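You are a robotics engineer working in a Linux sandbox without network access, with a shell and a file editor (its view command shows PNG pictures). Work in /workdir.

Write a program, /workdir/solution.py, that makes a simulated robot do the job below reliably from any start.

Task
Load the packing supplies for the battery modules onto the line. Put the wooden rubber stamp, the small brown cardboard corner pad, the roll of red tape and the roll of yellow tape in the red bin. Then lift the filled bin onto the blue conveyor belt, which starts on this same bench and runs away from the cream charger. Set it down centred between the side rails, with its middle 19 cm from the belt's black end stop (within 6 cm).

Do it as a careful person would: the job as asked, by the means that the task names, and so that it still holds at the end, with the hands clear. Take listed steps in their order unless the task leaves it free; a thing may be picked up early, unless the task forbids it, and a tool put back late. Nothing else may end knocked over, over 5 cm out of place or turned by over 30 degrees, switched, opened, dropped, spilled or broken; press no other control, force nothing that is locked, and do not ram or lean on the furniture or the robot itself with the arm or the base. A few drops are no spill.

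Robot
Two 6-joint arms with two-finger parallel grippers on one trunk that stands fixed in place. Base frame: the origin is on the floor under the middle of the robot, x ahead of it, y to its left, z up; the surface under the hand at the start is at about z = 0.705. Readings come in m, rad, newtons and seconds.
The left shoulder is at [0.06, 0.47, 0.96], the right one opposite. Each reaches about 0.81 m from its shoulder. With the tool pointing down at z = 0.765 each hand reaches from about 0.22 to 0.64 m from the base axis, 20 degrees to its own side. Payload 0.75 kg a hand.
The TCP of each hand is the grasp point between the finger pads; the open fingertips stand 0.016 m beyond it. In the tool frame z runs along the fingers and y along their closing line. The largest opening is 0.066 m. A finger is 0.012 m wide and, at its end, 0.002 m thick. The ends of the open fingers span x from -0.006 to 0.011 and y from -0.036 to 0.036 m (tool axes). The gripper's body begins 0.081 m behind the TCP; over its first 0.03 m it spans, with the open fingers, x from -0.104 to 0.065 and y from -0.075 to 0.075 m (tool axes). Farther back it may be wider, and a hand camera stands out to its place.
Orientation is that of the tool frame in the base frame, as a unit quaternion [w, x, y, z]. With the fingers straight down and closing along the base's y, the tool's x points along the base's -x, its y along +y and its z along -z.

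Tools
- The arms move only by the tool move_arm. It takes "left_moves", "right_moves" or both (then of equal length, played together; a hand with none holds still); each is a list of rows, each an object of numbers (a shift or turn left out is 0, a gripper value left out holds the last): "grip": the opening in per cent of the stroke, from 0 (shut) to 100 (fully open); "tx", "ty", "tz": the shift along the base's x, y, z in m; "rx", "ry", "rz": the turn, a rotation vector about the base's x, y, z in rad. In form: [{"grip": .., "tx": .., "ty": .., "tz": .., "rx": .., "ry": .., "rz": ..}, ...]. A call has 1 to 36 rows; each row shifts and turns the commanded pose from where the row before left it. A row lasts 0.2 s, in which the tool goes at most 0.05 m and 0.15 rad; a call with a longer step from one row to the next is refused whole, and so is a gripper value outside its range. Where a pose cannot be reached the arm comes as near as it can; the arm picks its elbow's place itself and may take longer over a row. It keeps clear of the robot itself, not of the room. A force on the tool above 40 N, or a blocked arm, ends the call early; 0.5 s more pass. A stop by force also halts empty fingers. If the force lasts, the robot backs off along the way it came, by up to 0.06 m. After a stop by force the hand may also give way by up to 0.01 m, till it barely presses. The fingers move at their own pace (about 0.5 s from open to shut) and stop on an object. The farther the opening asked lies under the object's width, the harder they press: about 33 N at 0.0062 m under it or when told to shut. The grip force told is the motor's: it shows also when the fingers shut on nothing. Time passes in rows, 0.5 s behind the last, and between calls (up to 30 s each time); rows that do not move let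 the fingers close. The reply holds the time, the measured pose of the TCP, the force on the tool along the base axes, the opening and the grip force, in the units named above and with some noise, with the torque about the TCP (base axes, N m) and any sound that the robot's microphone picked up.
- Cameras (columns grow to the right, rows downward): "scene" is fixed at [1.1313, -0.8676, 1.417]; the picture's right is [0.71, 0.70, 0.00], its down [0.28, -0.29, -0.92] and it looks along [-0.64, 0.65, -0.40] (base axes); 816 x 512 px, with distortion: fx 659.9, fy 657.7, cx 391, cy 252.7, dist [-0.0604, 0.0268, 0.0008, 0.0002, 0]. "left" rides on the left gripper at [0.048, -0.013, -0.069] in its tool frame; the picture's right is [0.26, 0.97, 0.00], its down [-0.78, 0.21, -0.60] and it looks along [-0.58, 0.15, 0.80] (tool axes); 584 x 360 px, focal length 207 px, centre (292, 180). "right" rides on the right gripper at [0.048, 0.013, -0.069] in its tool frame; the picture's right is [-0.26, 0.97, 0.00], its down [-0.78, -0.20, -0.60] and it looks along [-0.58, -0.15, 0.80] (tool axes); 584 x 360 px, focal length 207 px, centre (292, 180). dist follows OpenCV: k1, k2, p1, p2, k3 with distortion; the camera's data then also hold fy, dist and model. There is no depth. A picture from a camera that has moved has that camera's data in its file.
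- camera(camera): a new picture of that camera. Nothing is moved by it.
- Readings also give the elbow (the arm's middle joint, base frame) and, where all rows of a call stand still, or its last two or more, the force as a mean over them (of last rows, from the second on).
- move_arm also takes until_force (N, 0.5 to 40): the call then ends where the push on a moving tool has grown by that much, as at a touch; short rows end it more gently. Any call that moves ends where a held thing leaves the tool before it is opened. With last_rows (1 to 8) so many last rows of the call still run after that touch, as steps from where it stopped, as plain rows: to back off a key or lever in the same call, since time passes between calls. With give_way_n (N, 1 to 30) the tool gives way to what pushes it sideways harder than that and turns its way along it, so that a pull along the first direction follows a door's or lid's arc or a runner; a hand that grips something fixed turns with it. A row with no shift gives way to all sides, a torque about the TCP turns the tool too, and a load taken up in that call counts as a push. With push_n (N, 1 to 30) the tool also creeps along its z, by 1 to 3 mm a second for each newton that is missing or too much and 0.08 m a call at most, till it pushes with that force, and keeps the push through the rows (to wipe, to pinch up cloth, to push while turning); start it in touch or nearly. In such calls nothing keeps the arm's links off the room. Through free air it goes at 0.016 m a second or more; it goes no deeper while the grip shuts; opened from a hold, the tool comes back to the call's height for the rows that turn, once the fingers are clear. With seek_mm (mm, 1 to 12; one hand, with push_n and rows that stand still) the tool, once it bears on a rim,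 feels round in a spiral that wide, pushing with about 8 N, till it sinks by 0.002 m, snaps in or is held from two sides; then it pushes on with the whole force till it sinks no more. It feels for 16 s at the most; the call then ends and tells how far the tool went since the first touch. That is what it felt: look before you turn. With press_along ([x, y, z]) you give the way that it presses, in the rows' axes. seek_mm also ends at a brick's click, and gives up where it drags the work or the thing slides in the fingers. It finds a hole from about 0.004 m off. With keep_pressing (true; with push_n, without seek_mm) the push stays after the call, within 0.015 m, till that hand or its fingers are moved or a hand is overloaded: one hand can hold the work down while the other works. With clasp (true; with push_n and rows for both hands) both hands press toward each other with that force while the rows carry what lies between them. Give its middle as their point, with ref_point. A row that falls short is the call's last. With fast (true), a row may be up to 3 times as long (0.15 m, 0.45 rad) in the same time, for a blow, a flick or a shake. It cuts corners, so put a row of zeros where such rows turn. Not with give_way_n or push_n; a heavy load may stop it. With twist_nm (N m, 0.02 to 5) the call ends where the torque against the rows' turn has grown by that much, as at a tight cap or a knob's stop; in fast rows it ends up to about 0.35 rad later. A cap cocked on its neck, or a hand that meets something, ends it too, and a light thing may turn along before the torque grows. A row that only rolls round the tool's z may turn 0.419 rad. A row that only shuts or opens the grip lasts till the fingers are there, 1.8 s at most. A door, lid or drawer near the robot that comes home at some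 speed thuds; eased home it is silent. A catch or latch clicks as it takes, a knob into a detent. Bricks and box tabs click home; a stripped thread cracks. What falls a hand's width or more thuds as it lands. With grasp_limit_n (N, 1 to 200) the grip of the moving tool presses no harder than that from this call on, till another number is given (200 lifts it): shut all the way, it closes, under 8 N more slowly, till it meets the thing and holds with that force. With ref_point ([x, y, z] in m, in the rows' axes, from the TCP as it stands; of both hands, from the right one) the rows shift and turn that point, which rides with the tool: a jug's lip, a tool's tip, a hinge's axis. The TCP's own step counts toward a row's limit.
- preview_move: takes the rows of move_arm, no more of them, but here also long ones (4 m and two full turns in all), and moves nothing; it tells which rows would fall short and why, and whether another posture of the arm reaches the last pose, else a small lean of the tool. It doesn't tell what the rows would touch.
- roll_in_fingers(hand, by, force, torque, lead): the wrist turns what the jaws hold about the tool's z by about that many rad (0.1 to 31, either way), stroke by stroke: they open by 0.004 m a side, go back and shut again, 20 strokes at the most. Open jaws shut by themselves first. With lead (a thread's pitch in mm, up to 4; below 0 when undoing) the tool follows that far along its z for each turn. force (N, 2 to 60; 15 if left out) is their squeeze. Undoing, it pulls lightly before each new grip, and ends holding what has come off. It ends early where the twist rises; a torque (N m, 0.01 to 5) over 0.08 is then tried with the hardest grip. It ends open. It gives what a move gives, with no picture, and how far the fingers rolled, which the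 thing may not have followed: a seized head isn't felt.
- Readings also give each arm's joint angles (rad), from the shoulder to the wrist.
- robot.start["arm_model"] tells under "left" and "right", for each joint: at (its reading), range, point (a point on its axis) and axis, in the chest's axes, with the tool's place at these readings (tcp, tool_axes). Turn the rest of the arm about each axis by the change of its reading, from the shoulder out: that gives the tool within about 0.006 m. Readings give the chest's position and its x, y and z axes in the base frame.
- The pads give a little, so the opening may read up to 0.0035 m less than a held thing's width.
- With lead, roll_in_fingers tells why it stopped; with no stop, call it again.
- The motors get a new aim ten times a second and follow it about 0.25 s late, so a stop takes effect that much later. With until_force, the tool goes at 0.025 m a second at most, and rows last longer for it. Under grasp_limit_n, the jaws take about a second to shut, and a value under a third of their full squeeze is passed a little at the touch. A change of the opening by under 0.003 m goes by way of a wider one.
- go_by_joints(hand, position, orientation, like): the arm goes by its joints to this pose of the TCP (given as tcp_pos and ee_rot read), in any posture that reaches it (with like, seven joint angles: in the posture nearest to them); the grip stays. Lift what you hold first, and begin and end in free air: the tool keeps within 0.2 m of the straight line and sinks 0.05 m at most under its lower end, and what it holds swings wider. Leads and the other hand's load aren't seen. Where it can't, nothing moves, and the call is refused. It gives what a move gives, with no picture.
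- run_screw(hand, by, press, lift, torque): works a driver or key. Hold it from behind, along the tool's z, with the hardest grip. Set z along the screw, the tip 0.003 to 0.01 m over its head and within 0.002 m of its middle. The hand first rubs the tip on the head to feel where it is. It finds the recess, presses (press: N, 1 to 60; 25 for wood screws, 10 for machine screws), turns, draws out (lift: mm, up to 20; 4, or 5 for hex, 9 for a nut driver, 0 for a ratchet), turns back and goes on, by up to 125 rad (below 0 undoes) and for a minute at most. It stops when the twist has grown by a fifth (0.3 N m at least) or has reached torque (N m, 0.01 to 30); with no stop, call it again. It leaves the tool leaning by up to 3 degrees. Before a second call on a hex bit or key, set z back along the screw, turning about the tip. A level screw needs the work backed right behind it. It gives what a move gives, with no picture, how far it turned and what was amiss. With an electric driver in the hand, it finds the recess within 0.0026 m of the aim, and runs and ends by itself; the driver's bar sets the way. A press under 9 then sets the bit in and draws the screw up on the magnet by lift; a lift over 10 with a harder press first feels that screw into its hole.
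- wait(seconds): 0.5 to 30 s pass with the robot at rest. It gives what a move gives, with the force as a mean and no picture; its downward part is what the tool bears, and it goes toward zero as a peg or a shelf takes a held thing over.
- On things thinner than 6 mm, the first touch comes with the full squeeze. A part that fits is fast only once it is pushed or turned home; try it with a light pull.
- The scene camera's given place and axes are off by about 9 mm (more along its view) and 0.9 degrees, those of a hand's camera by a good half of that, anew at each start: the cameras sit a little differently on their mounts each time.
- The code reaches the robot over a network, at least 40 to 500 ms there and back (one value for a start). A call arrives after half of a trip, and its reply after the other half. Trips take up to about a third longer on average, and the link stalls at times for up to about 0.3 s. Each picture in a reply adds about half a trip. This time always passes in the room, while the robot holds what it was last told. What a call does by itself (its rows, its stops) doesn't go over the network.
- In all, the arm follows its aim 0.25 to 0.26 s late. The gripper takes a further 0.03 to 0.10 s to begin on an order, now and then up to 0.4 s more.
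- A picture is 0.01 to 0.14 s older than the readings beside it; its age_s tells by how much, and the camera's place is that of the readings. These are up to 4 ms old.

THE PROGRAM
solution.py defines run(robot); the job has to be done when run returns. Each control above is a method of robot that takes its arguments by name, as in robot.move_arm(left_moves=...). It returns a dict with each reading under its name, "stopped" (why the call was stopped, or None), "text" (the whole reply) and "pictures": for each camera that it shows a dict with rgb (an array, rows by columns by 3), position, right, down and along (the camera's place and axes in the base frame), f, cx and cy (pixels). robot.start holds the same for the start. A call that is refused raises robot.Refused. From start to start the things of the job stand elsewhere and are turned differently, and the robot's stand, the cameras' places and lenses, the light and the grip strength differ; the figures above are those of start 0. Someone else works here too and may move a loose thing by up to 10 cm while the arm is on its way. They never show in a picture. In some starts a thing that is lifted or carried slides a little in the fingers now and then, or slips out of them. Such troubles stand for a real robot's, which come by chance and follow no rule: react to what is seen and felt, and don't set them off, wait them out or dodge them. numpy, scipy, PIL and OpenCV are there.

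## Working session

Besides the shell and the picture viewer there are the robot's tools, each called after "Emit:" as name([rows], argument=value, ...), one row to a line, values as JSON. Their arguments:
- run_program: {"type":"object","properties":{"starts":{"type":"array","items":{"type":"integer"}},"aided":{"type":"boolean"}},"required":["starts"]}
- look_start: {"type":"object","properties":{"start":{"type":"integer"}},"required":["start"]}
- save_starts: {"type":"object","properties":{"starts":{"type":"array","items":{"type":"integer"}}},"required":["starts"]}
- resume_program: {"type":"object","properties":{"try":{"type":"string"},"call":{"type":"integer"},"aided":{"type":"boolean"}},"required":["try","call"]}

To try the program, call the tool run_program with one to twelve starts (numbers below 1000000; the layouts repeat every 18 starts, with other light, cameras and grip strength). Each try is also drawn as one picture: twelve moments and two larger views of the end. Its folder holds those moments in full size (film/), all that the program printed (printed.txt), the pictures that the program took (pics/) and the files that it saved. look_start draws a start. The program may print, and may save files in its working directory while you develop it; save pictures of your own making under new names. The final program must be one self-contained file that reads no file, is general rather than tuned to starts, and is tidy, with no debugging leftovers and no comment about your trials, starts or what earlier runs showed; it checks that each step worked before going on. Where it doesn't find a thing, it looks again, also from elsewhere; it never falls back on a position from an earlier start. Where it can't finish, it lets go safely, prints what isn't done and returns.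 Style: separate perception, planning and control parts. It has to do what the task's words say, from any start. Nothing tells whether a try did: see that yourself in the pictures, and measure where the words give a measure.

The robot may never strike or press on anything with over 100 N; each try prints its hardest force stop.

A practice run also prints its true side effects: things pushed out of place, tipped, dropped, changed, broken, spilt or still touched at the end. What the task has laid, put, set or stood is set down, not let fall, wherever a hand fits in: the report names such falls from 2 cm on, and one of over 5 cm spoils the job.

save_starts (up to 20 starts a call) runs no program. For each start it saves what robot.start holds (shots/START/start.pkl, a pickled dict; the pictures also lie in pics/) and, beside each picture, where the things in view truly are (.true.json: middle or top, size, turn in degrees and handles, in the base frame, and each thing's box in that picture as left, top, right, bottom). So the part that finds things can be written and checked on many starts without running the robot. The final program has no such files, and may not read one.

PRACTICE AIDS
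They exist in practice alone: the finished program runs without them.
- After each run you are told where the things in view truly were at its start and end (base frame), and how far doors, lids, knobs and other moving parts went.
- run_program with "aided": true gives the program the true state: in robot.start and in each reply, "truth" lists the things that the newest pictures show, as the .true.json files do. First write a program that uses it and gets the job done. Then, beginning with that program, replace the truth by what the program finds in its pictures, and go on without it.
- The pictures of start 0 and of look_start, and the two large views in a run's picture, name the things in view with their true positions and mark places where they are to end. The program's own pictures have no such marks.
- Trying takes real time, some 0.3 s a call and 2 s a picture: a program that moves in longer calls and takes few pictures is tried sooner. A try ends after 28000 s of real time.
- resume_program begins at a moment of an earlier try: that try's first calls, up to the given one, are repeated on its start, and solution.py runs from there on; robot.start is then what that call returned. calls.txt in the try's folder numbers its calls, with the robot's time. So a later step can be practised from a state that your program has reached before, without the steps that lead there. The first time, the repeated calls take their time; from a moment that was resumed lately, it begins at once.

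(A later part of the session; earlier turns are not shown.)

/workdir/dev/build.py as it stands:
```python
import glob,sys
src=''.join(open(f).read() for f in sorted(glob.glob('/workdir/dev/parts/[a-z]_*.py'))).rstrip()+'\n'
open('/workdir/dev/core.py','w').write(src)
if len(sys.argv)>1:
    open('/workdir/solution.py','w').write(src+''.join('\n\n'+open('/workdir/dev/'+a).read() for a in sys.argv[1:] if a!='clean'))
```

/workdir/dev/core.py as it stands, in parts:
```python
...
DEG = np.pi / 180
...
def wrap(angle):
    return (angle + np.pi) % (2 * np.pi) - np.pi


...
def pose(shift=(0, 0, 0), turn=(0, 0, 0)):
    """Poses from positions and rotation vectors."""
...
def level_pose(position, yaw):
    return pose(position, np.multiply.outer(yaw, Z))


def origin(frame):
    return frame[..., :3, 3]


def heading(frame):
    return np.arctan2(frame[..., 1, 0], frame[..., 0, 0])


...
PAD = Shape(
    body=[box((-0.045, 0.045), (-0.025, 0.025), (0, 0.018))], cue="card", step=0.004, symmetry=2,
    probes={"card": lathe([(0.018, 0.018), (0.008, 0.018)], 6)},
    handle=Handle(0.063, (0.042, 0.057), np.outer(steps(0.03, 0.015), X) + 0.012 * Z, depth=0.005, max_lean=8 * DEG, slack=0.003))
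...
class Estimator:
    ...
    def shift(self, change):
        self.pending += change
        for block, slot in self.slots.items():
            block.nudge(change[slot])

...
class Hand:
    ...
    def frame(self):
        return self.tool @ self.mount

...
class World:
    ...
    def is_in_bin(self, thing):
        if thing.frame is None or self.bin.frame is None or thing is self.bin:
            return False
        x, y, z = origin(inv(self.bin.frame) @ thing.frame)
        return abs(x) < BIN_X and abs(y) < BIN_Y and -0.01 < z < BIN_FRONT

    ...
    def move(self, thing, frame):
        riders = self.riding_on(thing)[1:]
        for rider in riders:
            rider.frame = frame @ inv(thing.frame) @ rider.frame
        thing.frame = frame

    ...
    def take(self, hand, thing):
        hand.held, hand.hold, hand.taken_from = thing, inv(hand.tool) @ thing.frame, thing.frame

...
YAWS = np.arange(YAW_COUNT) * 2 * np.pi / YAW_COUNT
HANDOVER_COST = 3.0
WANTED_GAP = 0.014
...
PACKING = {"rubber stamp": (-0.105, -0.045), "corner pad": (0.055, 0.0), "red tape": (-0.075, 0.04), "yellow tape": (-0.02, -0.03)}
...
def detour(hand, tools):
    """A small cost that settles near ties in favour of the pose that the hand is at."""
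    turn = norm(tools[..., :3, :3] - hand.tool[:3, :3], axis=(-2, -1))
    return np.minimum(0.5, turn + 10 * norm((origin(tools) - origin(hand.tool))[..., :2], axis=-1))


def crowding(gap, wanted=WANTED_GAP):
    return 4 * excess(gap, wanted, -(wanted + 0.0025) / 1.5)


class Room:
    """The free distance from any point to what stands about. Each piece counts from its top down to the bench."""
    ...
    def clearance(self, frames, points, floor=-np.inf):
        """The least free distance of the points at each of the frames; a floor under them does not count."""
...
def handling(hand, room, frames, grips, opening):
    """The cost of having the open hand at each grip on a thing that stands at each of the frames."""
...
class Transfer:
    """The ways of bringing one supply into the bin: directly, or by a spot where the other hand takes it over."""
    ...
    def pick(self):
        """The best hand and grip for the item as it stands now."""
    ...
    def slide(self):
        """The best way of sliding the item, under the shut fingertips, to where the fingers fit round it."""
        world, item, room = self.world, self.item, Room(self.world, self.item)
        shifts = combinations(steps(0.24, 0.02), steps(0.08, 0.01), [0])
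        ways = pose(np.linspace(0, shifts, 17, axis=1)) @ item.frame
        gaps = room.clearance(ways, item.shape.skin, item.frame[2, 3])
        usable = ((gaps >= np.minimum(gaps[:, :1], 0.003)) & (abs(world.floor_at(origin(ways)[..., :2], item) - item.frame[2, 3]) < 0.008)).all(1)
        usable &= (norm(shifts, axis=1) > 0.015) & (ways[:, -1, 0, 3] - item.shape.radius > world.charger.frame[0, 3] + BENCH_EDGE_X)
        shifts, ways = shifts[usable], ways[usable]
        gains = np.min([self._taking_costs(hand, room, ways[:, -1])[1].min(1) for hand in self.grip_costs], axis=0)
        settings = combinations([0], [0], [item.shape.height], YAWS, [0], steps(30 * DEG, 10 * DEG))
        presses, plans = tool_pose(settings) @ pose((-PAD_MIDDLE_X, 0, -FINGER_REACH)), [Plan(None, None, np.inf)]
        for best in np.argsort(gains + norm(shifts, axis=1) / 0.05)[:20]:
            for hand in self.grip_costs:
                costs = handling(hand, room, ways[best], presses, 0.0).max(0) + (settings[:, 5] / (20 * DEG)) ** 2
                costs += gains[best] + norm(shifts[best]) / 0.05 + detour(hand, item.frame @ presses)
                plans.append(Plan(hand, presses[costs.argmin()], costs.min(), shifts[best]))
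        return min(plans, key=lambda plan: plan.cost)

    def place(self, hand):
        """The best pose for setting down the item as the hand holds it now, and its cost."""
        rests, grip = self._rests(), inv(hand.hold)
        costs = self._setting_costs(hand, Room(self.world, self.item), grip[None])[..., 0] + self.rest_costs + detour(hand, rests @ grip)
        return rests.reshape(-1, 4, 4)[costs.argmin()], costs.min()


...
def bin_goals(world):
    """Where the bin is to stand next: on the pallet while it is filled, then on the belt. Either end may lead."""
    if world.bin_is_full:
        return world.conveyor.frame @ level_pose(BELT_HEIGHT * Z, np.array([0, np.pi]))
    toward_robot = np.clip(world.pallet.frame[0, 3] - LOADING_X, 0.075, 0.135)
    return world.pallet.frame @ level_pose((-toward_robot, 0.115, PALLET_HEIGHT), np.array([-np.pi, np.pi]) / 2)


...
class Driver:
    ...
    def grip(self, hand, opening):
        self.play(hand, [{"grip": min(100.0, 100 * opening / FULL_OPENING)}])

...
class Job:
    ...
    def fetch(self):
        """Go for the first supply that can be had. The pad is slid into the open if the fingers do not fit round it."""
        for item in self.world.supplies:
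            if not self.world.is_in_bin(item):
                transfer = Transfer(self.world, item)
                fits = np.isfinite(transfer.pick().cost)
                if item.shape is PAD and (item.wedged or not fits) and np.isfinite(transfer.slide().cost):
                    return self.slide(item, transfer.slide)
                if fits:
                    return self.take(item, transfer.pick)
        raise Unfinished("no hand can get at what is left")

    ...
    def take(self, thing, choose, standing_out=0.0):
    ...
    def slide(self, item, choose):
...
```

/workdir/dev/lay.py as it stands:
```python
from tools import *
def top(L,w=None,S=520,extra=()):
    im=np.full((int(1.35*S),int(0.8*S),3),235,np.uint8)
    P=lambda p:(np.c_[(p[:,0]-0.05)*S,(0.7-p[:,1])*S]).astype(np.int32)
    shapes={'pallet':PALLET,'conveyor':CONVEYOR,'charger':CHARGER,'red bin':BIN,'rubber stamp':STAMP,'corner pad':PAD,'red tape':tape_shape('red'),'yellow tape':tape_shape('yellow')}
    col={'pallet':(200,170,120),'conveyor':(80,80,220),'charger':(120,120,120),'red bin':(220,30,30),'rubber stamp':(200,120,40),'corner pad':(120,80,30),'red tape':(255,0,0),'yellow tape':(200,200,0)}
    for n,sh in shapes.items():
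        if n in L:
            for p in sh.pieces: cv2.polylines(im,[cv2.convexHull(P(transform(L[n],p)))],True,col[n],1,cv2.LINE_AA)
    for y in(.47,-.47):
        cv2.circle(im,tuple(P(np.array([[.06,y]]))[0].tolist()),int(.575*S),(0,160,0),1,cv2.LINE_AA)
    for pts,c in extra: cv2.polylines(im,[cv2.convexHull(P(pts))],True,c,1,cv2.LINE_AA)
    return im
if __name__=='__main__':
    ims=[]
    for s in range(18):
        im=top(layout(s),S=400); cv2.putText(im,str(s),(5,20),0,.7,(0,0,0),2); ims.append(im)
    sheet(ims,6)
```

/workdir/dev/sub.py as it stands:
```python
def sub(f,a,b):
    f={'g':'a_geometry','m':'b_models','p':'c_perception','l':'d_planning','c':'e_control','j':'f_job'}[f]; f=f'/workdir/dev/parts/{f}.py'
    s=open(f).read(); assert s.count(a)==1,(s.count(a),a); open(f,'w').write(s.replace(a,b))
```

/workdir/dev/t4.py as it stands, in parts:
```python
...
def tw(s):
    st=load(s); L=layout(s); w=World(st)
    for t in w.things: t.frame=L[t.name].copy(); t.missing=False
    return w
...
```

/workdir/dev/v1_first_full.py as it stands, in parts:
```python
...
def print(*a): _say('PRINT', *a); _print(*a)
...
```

```bash
cd /workdir/dev; export OMP_NUM_THREADS=1; python - <<'EOF'
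from sub import sub
sub('j','''                fits = np.isfinite(transfer.pick().cost)
                if item.shape is PAD and (item.wedged or not fits) and np.isfinite(transfer.slide().cost):
                    return self.slide(item, transfer.slide)
                if fits:
                    return self.take(item, transfer.pick)''','''                cost = transfer.pick().cost
                if item.shape is PAD and transfer.slide().cost < (np.inf if item.wedged else cost):
                    return self.slide(item, transfer.slide)
                if np.isfinite(cost):
                    return self.take(item, transfer.pick)''')
sub('l','''costs += gains[best] + norm(shifts[best]) / 0.05 + detour(hand, item.frame @ presses)''','''costs += SLIDE_COST + gains[best] + norm(shifts[best]) / 0.05 + detour(hand, item.frame @ presses)''')
sub('l','HANDOVER_COST = 3.0','HANDOVER_COST, SLIDE_COST = 3.0, 3.0')
EOF
python build.py; cat > t12.py <<'EOF'
from t4 import *
import core
V={'0':dict(PACKING),'1':dict(zip(PACKING,[(0.105,0.045),(0.035,-0.01),(-0.06,0.04),(-0.05,-0.035)])),'2':dict(zip(PACKING,[(0.105,-0.045),(0.035,0.01),(-0.05,0.04),(-0.06,-0.035)]))}
def sim2(s,flip):
    w=tw(s); w.bin.frame=w.bin.frame@level_pose((0,0,0),np.pi*flip); g=min(bin_goals(w),key=lambda g:abs(wrap(heading(g)-heading(w.bin.frame)))); w.move(w.bin,g); o=[]; tot=0
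    for it in w.supplies:
        for leg in range(3):
            tr=Transfer(w,it); p=tr.pick()
            if it.shape is PAD and leg==0:
                q=tr.slide()
                if q.cost<p.cost: o.append('slide%s %.0f<%.0f'%((q.shift[:2]*100).round().astype(int),q.cost,p.cost)); it.frame=pose(q.shift)@it.frame; p=tr.pick()
            if not np.isfinite(p.cost): o.append('NOPLAN'); break
            room=Room(w,it); p.hand.hold=inv(p.grip); F=tr.place(p.hand)[0]; it.frame=F
            if w.is_in_bin(it):
                c=handling(p.hand,room,F,p.grip[None],it.shape.handle.opening)[0]+crowding(room.clearance(F,it.shape.skin,F[2,3])); tot+=c
                o.append('%s %.1f'%(((origin(F)-origin(w.bin.frame))*1e3).round().astype(int).tolist(),c)); break
    print(s,'%+.0f'%(heading(g)/DEG),'%.1f'%tot,' '.join(o),flush=True)
for v in sys.argv[1].split(','):
    core.PACKING.update(V[v]); print('variant',v)
    for s in map(int,sys.argv[2:]):
        for f in(0,1): sim2(s,f)
EOF
timeout 570 python t12.py 1,2 1 9 15
```

```text
variant 1
1 -90 1.4 [96, 0, 4] 0.8 [24, -12, 4] 0.0 [-84, 36, 4] 0.5 [-48, -36, 4] 0.1
1 +90 3.5 [84, -36, 4] 0.6 [12, -12, 4] 0.2 [-72, 36, 4] 2.0 [-84, -36, 4] 0.7
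9 -90 0.9 [72, 36, 4] 0.5 [0, -12, 4] 0.1 [-84, -12, 4] 0.2 [-84, -12, 23] 0.1
9 -90 0.9 [72, 36, 4] 0.5 [0, -12, 4] 0.1 [-84, -12, 4] 0.2 [-84, -12, 23] 0.1
15 +90 8.6 [84, -36, 4] 0.3 slide[-20   0] 26<inf [12, 0, 4] 5.0 [-84, 36, 4] 2.0 [-84, -36, 4] 1.4
15 -90 10.6 [72, -36, 4] 0.1 slide[-22   0] 26<inf [24, 12, 4] 5.7 [-96, 36, 4] 2.1 [-48, -36, 4] 2.6
variant 2
1 -90 3.1 [72, -36, 4] 0.6 [12, 12, 4] 1.1 [-84, 36, 4] 0.6 [-72, -36, 4] 0.7
1 +90 3.5 [84, -36, 4] 0.6 [12, -12, 4] 0.2 [-72, 36, 4] 2.0 [-84, -36, 4] 0.7
9 -90 2.3 [72, -36, 4] 0.6 [24, 0, 4] 1.0 [-48, 36, 4] 0.6 [-72, -36, 4] 0.1
```

```bash
cd /workdir/dev; ls; wc -l parts/*; cat build.py; cat sub.py
```

```text
a.py
b.py
build.py
c.py
col.py
core.py
d.py
e.py
exp1.py
f.py
fing.py
g.py
h.py
harness.py
i.py
lay.py
m0.png
m1.png
m2.png
o1.txt
o2.txt
parts
parts_v1
poses.pkl
replay.py
rp.py
sub.py
summ.py
t1.py
t10.py
t11.py
t12.py
t2.py
t3.py
t4.py
t5.py
t6.py
t7.py
t8.py
t9.py
tab.py
tools.py
util.py
v1_first_full.py
vis.py
z.png
z.py
z2.png
  122 parts/a_geometry.py
  231 parts/b_models.py
  553 parts/c_perception.py
  328 parts/d_planning.py
   93 parts/e_control.py
  283 parts/f_job.py
 1610 total
import glob,sys
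src=''.join(open(f).read() for f in sorted(glob.glob('/workdir/dev/parts/[a-z]_*.py'))).rstrip()+'\n'
open('/workdir/dev/core.py','w').write(src)
if len(sys.argv)>1:
    open('/workdir/solution.py','w').write(src+''.join('\n\n'+open('/workdir/dev/'+a).read() for a in sys.argv[1:] if a!='clean'))
def sub(f,a,b):
    f={'g':'a_geometry','m':'b_models','p':'c_perception','l':'d_planning','c':'e_control','j':'f_job'}[f]; f=f'/workdir/dev/parts/{f}.py'
    s=open(f).read(); assert s.count(a)==1,(s.count(a),a); open(f,'w').write(s.replace(a,b))
```

```bash
cd /workdir/dev; cat parts/a_geometry* parts/b_models*
```

```text
"""Load the packing supplies into the red bin, then set the bin on the conveyor.

The file has six parts: geometry, models, perception, planning, control and the job itself.
Poses are 4 x 4 matrices in the base frame, twists are a rotation vector followed by a shift,
lengths are in metres and angles in radians.
"""
from collections import namedtuple
from contextlib import suppress
from functools import lru_cache

import cv2
import numpy as np
from numpy.linalg import inv, norm
from scipy.ndimage import map_coordinates
from scipy.spatial import ConvexHull
from scipy.spatial.transform import Rotation

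# ======================================================================================
# Geometry
# ======================================================================================

X, Y, Z = np.eye(3)
DEG = np.pi / 180


def unit(v):
    return v / np.maximum(norm(v, axis=-1, keepdims=True), 1e-12)


def dot(a, b):
    return (a * b).sum(-1)


def wrap(angle):
    return (angle + np.pi) % (2 * np.pi) - np.pi


def combinations(*values):
    """Every combination of the given values, one to a row."""
    return np.stack(np.meshgrid(*values, indexing="ij"), -1).reshape(-1, len(values)).astype(float)


def steps(radius, step):
    """Evenly spaced values from -radius to radius, zero among them."""
    count = int(radius / step + 1e-6)
    return np.arange(-count, count + 1) * step


def pose(shift=(0, 0, 0), turn=(0, 0, 0)):
    """Poses from positions and rotation vectors."""
    shift, turn = np.broadcast_arrays(np.asarray(shift, float), np.asarray(turn, float))
    out = np.tile(np.eye(4), shift.shape[:-1] + (1, 1))
    out[..., :3, :3] = Rotation.from_rotvec(turn.reshape(-1, 3).copy()).as_matrix().reshape(turn.shape + (3,))
    out[..., :3, 3] = shift
    return out


def level_pose(position, yaw):
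    return pose(position, np.multiply.outer(yaw, Z))


def origin(frame):
    return frame[..., :3, 3]


def heading(frame):
    return np.arctan2(frame[..., 1, 0], frame[..., 0, 0])


def transform(frame, points):
    return points @ frame[..., :3, :3].swapaxes(-1, -2) + frame[..., None, :3, 3]


def raised(frame, height):
    return pose(np.multiply.outer(height, Z)) @ frame


def turned_about(point, turn):
    return pose(point, turn) @ pose(-np.asarray(point))


def nudged(frame, twist):
    return pose(twist[3:]) @ turned_about(origin(frame), twist[:3]) @ frame


def twist_between(a, b):
    return np.r_[Rotation.from_matrix(b[:3, :3] @ a[:3, :3].T).as_rotvec(), origin(b) - origin(a)]


def mismatch(a, b, lever=0.06):
    """How far apart two poses are; a turn counts as the way that it makes at the lever's end."""
    return norm(twist_between(a, b) * np.repeat((lever, 1), 3))


def circle(radius, z, count=32, centre=(0, 0)):
    angle = np.arange(count) * 2 * np.pi / count
    return np.c_[centre[0] + radius * np.cos(angle), centre[1] + radius * np.sin(angle), np.full(count, z)]


def lathe(profile, count=32, centre=(0, 0)):
    return np.vstack([circle(radius, z, count, centre) for radius, z in profile])


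def rectangle(xs, ys, z):
    return np.array([(xs[0], ys[0], z), (xs[1], ys[0], z), (xs[1], ys[1], z), (xs[0], ys[1], z)], float)


box = combinations


def along(a, b, step):
    """Points spread over the line from a to b."""
    count = max(1, round(norm(b - a) / step))
    return a + np.outer((np.arange(count) + 0.5) / count, b - a)


def footprint_distance(corners, xy):
    """How far the points xy lie outside the outline of the corners, seen from above."""
    lines = ConvexHull(corners[:, :2]).equations
    return (xy[..., :2] @ lines[:, :2].T + lines[:, 2]).max(-1)


# ======================================================================================
# Models of the things and of the robot
# ======================================================================================

BENCH_Z = 0.705
WORK_AREA = (0.2, 0.85), (-0.62, 0.68)
FULL_OPENING = 0.066
FINGER_REACH = 0.016
PAD_MIDDLE_X = 0.0033
WRIST_LENGTH, ARM_LENGTH = 0.2, 0.606
ROBOT_BASE = box((-0.2, 0.165), (-0.7, 0.7), (0, 0.83))
FINGERS_DOWN = np.diag([-1.0, 1.0, -1.0, 1.0])

Mark = namedtuple("Mark", "start end face outward cue")
Mark.__doc__ = "A straight colour edge on a face; its cue falls in the outward direction."

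Handle = namedtuple("Handle", "opening widths points yaws depth max_lean slack", defaults=((), (0,), 0, 0, 0))
Handle.__doc__ = """How a thing is gripped: the opening to come with, the range of widths that tell a hold, points and tool yaws in the
thing's frame, how far behind the fingertips it is held, how far the hand may lean, and how far it may stand off to one side."""


def border(corners, cue, sign=1):
    """Marks round a level polygon; the cue is high inside it, or outside for a negative sign."""
    return [Mark(a, b, Z, sign * np.cross(b - a, Z), cue) for a, b in zip(corners, np.roll(corners, -1, 0))]


class Shape:
    """Convex pieces with the edges that a camera can find on them. The origin lies under the middle.

    The pieces of `body` show against their background by `cue`; those of `bulk` only hide and obstruct.
    `probes` are points that show a cue at any yaw that the thing may have; `symmetry` counts the yaws at which it looks alike;
    `proof` is the share of the outline that a picture must show for the shape to count as found.
    """

    def __init__(self, body=(), bulk=(), cue=None, marks=(), step=0.005, probes=None, symmetry=1, handle=None, proof=0.55):
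        self.pieces = [*body, *bulk]
        self.cue, self.probes, self.symmetry, self.handle, self.proof = cue, probes, symmetry, handle, proof
        hulls = [ConvexHull(piece) for piece in self.pieces]
        self.planes = [np.unique(hull.equations.round(7), axis=0) for hull in hulls]
        self.body_count = len(body)
        # Each row of creases and marks holds a point, the tangent there and two more directions.
        self.creases = np.array([row for hull in hulls[:len(body)] for row in self._creases(hull, step)]).reshape(-1, 4, 3)
        dots = [(point, mark) for mark in marks for point in along(np.array(mark.start), np.array(mark.end), step)]
        self.marks = np.array([(p, unit(np.subtract(m.end, m.start)), m.face, m.outward) for p, m in dots]).reshape(-1, 4, 3)
        self.mark_cues = np.array([mark.cue for _, mark in dots], str)
        self.radius = norm(np.vstack([self.creases[:, 0], self.marks[:, 0], X * 0])[:, :2], axis=1).max()
        self.height = max((piece[:, 2].max() for piece in self.pieces), default=0.0)
        self.is_flat = self.height < 0.025
        points = np.vstack([np.empty((0, 3)), *body, self.creases[:, 0]])
        self.skin = points[np.unique(np.floor(points / 0.012), axis=0, return_index=True)[1]]

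    @staticmethod
    def _creases(hull, step):
        normals = hull.equations[:, :3]
        for face, (triangle, neighbours) in enumerate(zip(hull.simplices, hull.neighbors)):
            for corner, other in enumerate(neighbours):
                if other > face and normals[face] @ normals[other] < 0.9999:
                    a, b = hull.points[np.delete(triangle, corner)]
                    yield from ((point, unit(b - a), normals[face], normals[other]) for point in along(a, b, step))


PALLET_HALF, PALLET_HEIGHT = 0.2, 0.066
# The long sides of the outer boards are as bright as their tops, so those edges count only from above or behind.
PALLET_BOARDS = (-0.2, -0.0767), (-0.0617, 0.0617), (0.0767, 0.2)
PALLET = Shape(
    bulk=[box((-PALLET_HALF, PALLET_HALF), (-PALLET_HALF, PALLET_HALF), (0, PALLET_HEIGHT))], step=0.012, proof=0.35,
    probes={"pine": box((-0.18, -0.1, 0, 0.1, 0.18), (-0.18, -0.09, 0, 0.09, 0.18), [PALLET_HEIGHT])},
    marks=[mark._replace(face=0.3 * Z - unit(mark.outward)) if abs(mark.start[0] + mark.end[0]) == 2 * PALLET_HALF else mark
           for xs in PALLET_BOARDS for mark in border(rectangle(xs, (-PALLET_HALF, PALLET_HALF), PALLET_HEIGHT), "board")])

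# The conveyor's origin lies under the place where the middle of the bin is to stand.
BELT_HEIGHT, END_STOP_Y, RAIL_X = 0.055, -0.19, 0.118
CONVEYOR = Shape(
    bulk=[box((-0.155, 0.155), (-0.2, 0.6), (0, BELT_HEIGHT)),
          box((-RAIL_X, RAIL_X), (END_STOP_Y - 0.02, END_STOP_Y), (0.07, 0.08)),
          box((-RAIL_X - 0.005, -RAIL_X), (-0.215, 0.6), (0, 0.118)),
          box((RAIL_X, RAIL_X + 0.005), (-0.215, 0.6), (0, 0.075)),
          box((-0.165, -RAIL_X), (-0.145, -0.105), (0, 0.16)),
          box((RAIL_X, 0.14), (-0.14, -0.11), (0, 0.16))],
    marks=[Mark((-0.11, -0.17, BELT_HEIGHT), (-0.11, 0.0, BELT_HEIGHT), X, -X, "blue"),
           Mark((-RAIL_X, -0.17, 0.118), (-RAIL_X, 0.0, 0.118), -X, -X, "blue"),
           Mark((0.11, -0.17, BELT_HEIGHT), (0.11, 0.0, BELT_HEIGHT), -X, X, "blue"),
           Mark((RAIL_X, -0.17, 0.075), (RAIL_X, 0.0, 0.075), X, X, "blue"),
           Mark((-0.1, -0.193, BELT_HEIGHT), (0.1, -0.193, BELT_HEIGHT), Y, -Y, "blue"),
           Mark((-0.1, END_STOP_Y, 0.08), (0.1, END_STOP_Y, 0.08), -Y, -Y, "blue")],
    cue="blue", step=0.008, proof=0.65,
    probes={"blue": box((-0.05, 0, 0.05), (-0.13, -0.08, 0), [BELT_HEIGHT]), "dark": box(steps(0.08, 0.02), [-0.2], [0.08])})

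# The bench ends this far along x from the charger's middle.
BENCH_EDGE_X = -0.29
CHARGER = Shape(
    body=[lathe([(0.053, 0.05), (0.053, 0.068)], centre=(-0.052, y)) for y in (-0.08, 0.08)], cue="dark", step=0.01,
    bulk=[box((-0.125, 0.12), (-0.17, 0.17), (0, 0.05)), box((-0.09, 0.09), (0.17, 0.176), (0, 0.045)),
          lathe([(0.019, 0.05), (0.019, 0.079)], 12, (0.055, 0.105))],
    marks=border(rectangle((0.04, 0.09), (-0.152, 0.03), 0.051), "dark"),
    probes={"dark": circle(0.049, 0.062, 12, (-0.052, 0.08))})

# The bin is low at its front. Its other walls carry a lip, so they are wider at the top.
BIN_X, BIN_Y, BIN_HEIGHT, BIN_FRONT, BIN_FLOOR = 0.078, 0.133, 0.12, 0.063, 0.004
BIN_WALL_X, BIN_GRIP_DEPTH, BIN_SAG = 0.0795, 0.035, 5 * DEG
BIN_SIDE = np.vstack([rectangle((BIN_X, 0.083), (-0.137, 0.137), 0), rectangle((BIN_X, 0.085), (-0.137, 0.139), BIN_HEIGHT)])
BIN = Shape(
    body=[BIN_SIDE, BIN_SIDE * (-1, 1, 1),
          np.vstack([rectangle((-0.083, 0.083), (BIN_Y, 0.137), 0), rectangle((-0.085, 0.085), (BIN_Y, 0.139), BIN_HEIGHT)]),
          box((-0.083, 0.083), (-0.137, -BIN_Y), (0, BIN_FRONT)),
          box((-0.083, 0.083), (-0.137, 0.137), (0, BIN_FLOOR))],
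    cue="red", step=0.008, probes={"red": lathe([(0.07, 0.01), (0.04, 0.05)], 8)}, handle=Handle(0.05, (0.0012, 0.012)))

PAD = Shape(
    body=[box((-0.045, 0.045), (-0.025, 0.025), (0, 0.018))], cue="card", step=0.004, symmetry=2,
    probes={"card": lathe([(0.018, 0.018), (0.008, 0.018)], 6)},
    handle=Handle(0.063, (0.042, 0.057), np.outer(steps(0.03, 0.015), X) + 0.012 * Z, depth=0.005, max_lean=8 * DEG, slack=0.003))

STAMP_PIECES = [box((-0.03, 0.03), (-0.0145, 0.0145), (0.001, 0.017)),
                lathe([(0.007, 0.017), (0.007, 0.04)], 12),
                lathe([(0.008, 0.04), (0.0145, 0.053), (0.0158, 0.062), (0.013, 0.071), (0.006, 0.076)], 16)]
STAMP = Shape(
    body=STAMP_PIECES, cue="wood", step=0.004, symmetry=2, probes={"wood": lathe([(0.008, 0.062), (0.008, 0.016)], 6)},
    handle=Handle(0.056, (0.018, 0.036), [0.062 * Z], np.arange(6) * 30 * DEG, depth=0.018))
STAMP_LYING = Shape(
    body=[transform(pose((-0.032, 0, 0.015), 120 * DEG * unit(X + Y + Z)), piece) for piece in STAMP_PIECES],
    cue="wood", step=0.004, probes={"wood": circle(0.004, 0.015, 6)},
    handle=Handle(0.045, (0.008, 0.03), [0.014 * Z], [0, np.pi], depth=0.009, max_lean=8 * DEG))


def tape_shape(colour):
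    """A roll lying flat. It is pinched by its wall, with one finger in the core."""
    return Shape(
        body=[lathe([(0.031, 0), (0.031, 0.019)])], cue=colour, step=0.006, symmetry=24,
        marks=border(circle(0.019, 0.019), colour, -1), probes={colour: circle(0.025, 0.019, 12)},
        handle=Handle(0.036, (0.007, 0.022), np.outer((-0.0245, 0.0245), Y) + 0.011 * Z, depth=0.006, max_lean=16 * DEG))


@lru_cache(None)
def gripper_shape(sign, opening):
    """The gripper in its tool frame; sign is 1 for the left hand and -1 for the right one."""
    tip = np.vstack([rectangle((-0.0015, 0.0085), (0, 0.0025), FINGER_REACH), rectangle((-0.022, 0.021), (0.005, 0.026), -0.04)])
    root = np.vstack([rectangle((-0.022, 0.024), (0.004, 0.026), -0.035), rectangle((-0.026, 0.028), (0.002, 0.03), -0.081)])
    fingers = [(piece + opening / 2 * Y) * (1, side, 1) for piece in (tip, root) for side in (-1, 1)]
    rail = box((-0.018, 0.022), (-0.074, 0.074), (-0.105, -0.081))
    wrist = box((-0.03, 0.03), (-0.03, 0.03), (-WRIST_LENGTH - 0.03, -0.105))
    bracket = np.array([(x, y, z) for x, z in ((-0.058, -0.113), (-0.096, -0.097), (-0.106, -0.12), (-0.068, -0.138))
                        for y in (-0.023, 0.023)])
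    camera = box((0.044, 0.065), (-0.003 * sign, -0.023 * sign), (-0.09, -0.068))
    shape = Shape(body=[*fingers, rail, wrist, bracket, camera], step=0.012)
    backs = [along(finger[corner], finger[corner + 4], 0.004) for finger in fingers[:2] for corner in (2, 3)]
    shape.skin = np.vstack([shape.skin, *backs])
    return shape


def fingertip_shape():
    """The edges of the open fingers that the hand's own camera sees against the room."""
    marks = []
    for side in (-1, 1):
        near, far, outer, near_root, outer_root = (np.array([
            (-0.0014, 0, FINGER_REACH), (0.0081, 0, FINGER_REACH), (0.0081, 0.0024, FINGER_REACH),
            (-0.022, 0.0058, -0.04), (0.0145, 0.0158, -0.015)]) + FULL_OPENING / 2 * Y) * (1, side, 1)
        marks += [Mark(near, near_root, -side * Y, -X, "dark"), Mark(outer, outer_root, X, side * Y, "dark"),
                  Mark(near, far, -side * Y, Z, "dark")]
    return Shape(marks=marks, step=0.002)


class Thing:
    """Something in the room. It may lie in several ways, each with a shape of its own."""

    def __init__(self, name, *forms, frame=None, loose=True):
        self.name, self.forms, self.shape, self.frame, self.loose = name, forms, forms[0], frame, loose
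        self.missing = frame is None
        self.seen = self.wedged = False
        self.refuted = []

    def refute(self):
        """Note that a close look did not find the thing where it was thought to be."""
        self.missing = True
        self.refuted.append(origin(self.frame))

    def is_ruled_out_at(self, frame):
        return sum(norm(origin(frame) - place) < 0.015 for place in self.refuted) >= 2

    def nudge(self, twist):
        if self.frame is not None:
            self.frame = nudged(self.frame, twist)

    def pieces(self):
        return [transform(self.frame, piece) for piece in self.shape.pieces]

    def depth(self, eye, rays, body_only=False):
        """How far each ray goes from the eye till it meets the thing; pieces round the eye are left out."""
        eye, rays = (eye - origin(self.frame)) @ self.frame[:3, :3], rays @ self.frame[:3, :3]
        depth = np.full(len(rays), np.inf)
        for planes in self.shape.planes[:self.shape.body_count if body_only else None]:
            height, rate = planes[:, :3] @ eye + planes[:, 3], rays @ planes[:, :3].T
            if height.max() > 0:
                crossing = -height / np.where(abs(rate) < 1e-9, 1e-9, rate)
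                enter, leave = np.where(rate < 0, crossing, 0).max(1), np.where(rate >= 0, crossing, np.inf).min(1)
                depth = np.where(enter < leave, np.minimum(depth, enter), depth)
        return depth


class Chain:
    """The kinematics of one arm, by its six moving joints."""
    JOINTS = [0, 1, 3, 4, 5, 6]

    def __init__(self, model, chest):
        self.rest = np.array(model["at"])[self.JOINTS]
        self.axes = unit(np.array(model["axis"])[self.JOINTS])
        self.points = np.array(model["point"])[self.JOINTS] + chest
        self.tool = pose(np.add(model["tcp"], chest), Rotation.from_matrix(np.transpose(model["tool_axes"])).as_rotvec())
        self.shoulder = self.points[1]

    def forward(self, angles):
        """The tool's pose, its Jacobian and the places of the joints."""
        frame, axes, points = np.eye(4), [], []
        for axis, point, link in zip(self.axes, self.points, turned_about(self.points, self.axes * (angles - self.rest)[:, None])):
            axes.append(frame[:3, :3] @ axis)
            points.append(frame[:3, :3] @ point + origin(frame))
            frame = frame @ link
        tool = frame @ self.tool
        return tool, np.hstack([axes, np.cross(axes, origin(tool) - points)]).T, np.array(points)

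    def inverse(self, goal, angles):
        """The joint angles next to the given ones that bring the tool to the goal."""
        for _ in range(30):
            tool, jacobian, _ = self.forward(angles)
            change = np.linalg.solve(jacobian.T @ jacobian + 1e-6 * np.eye(6), jacobian.T @ twist_between(tool, goal))
            angles = angles + change / max(1.0, abs(change).max() / 0.3)
            if abs(change).max() < 1e-3:
                break
        return angles
```

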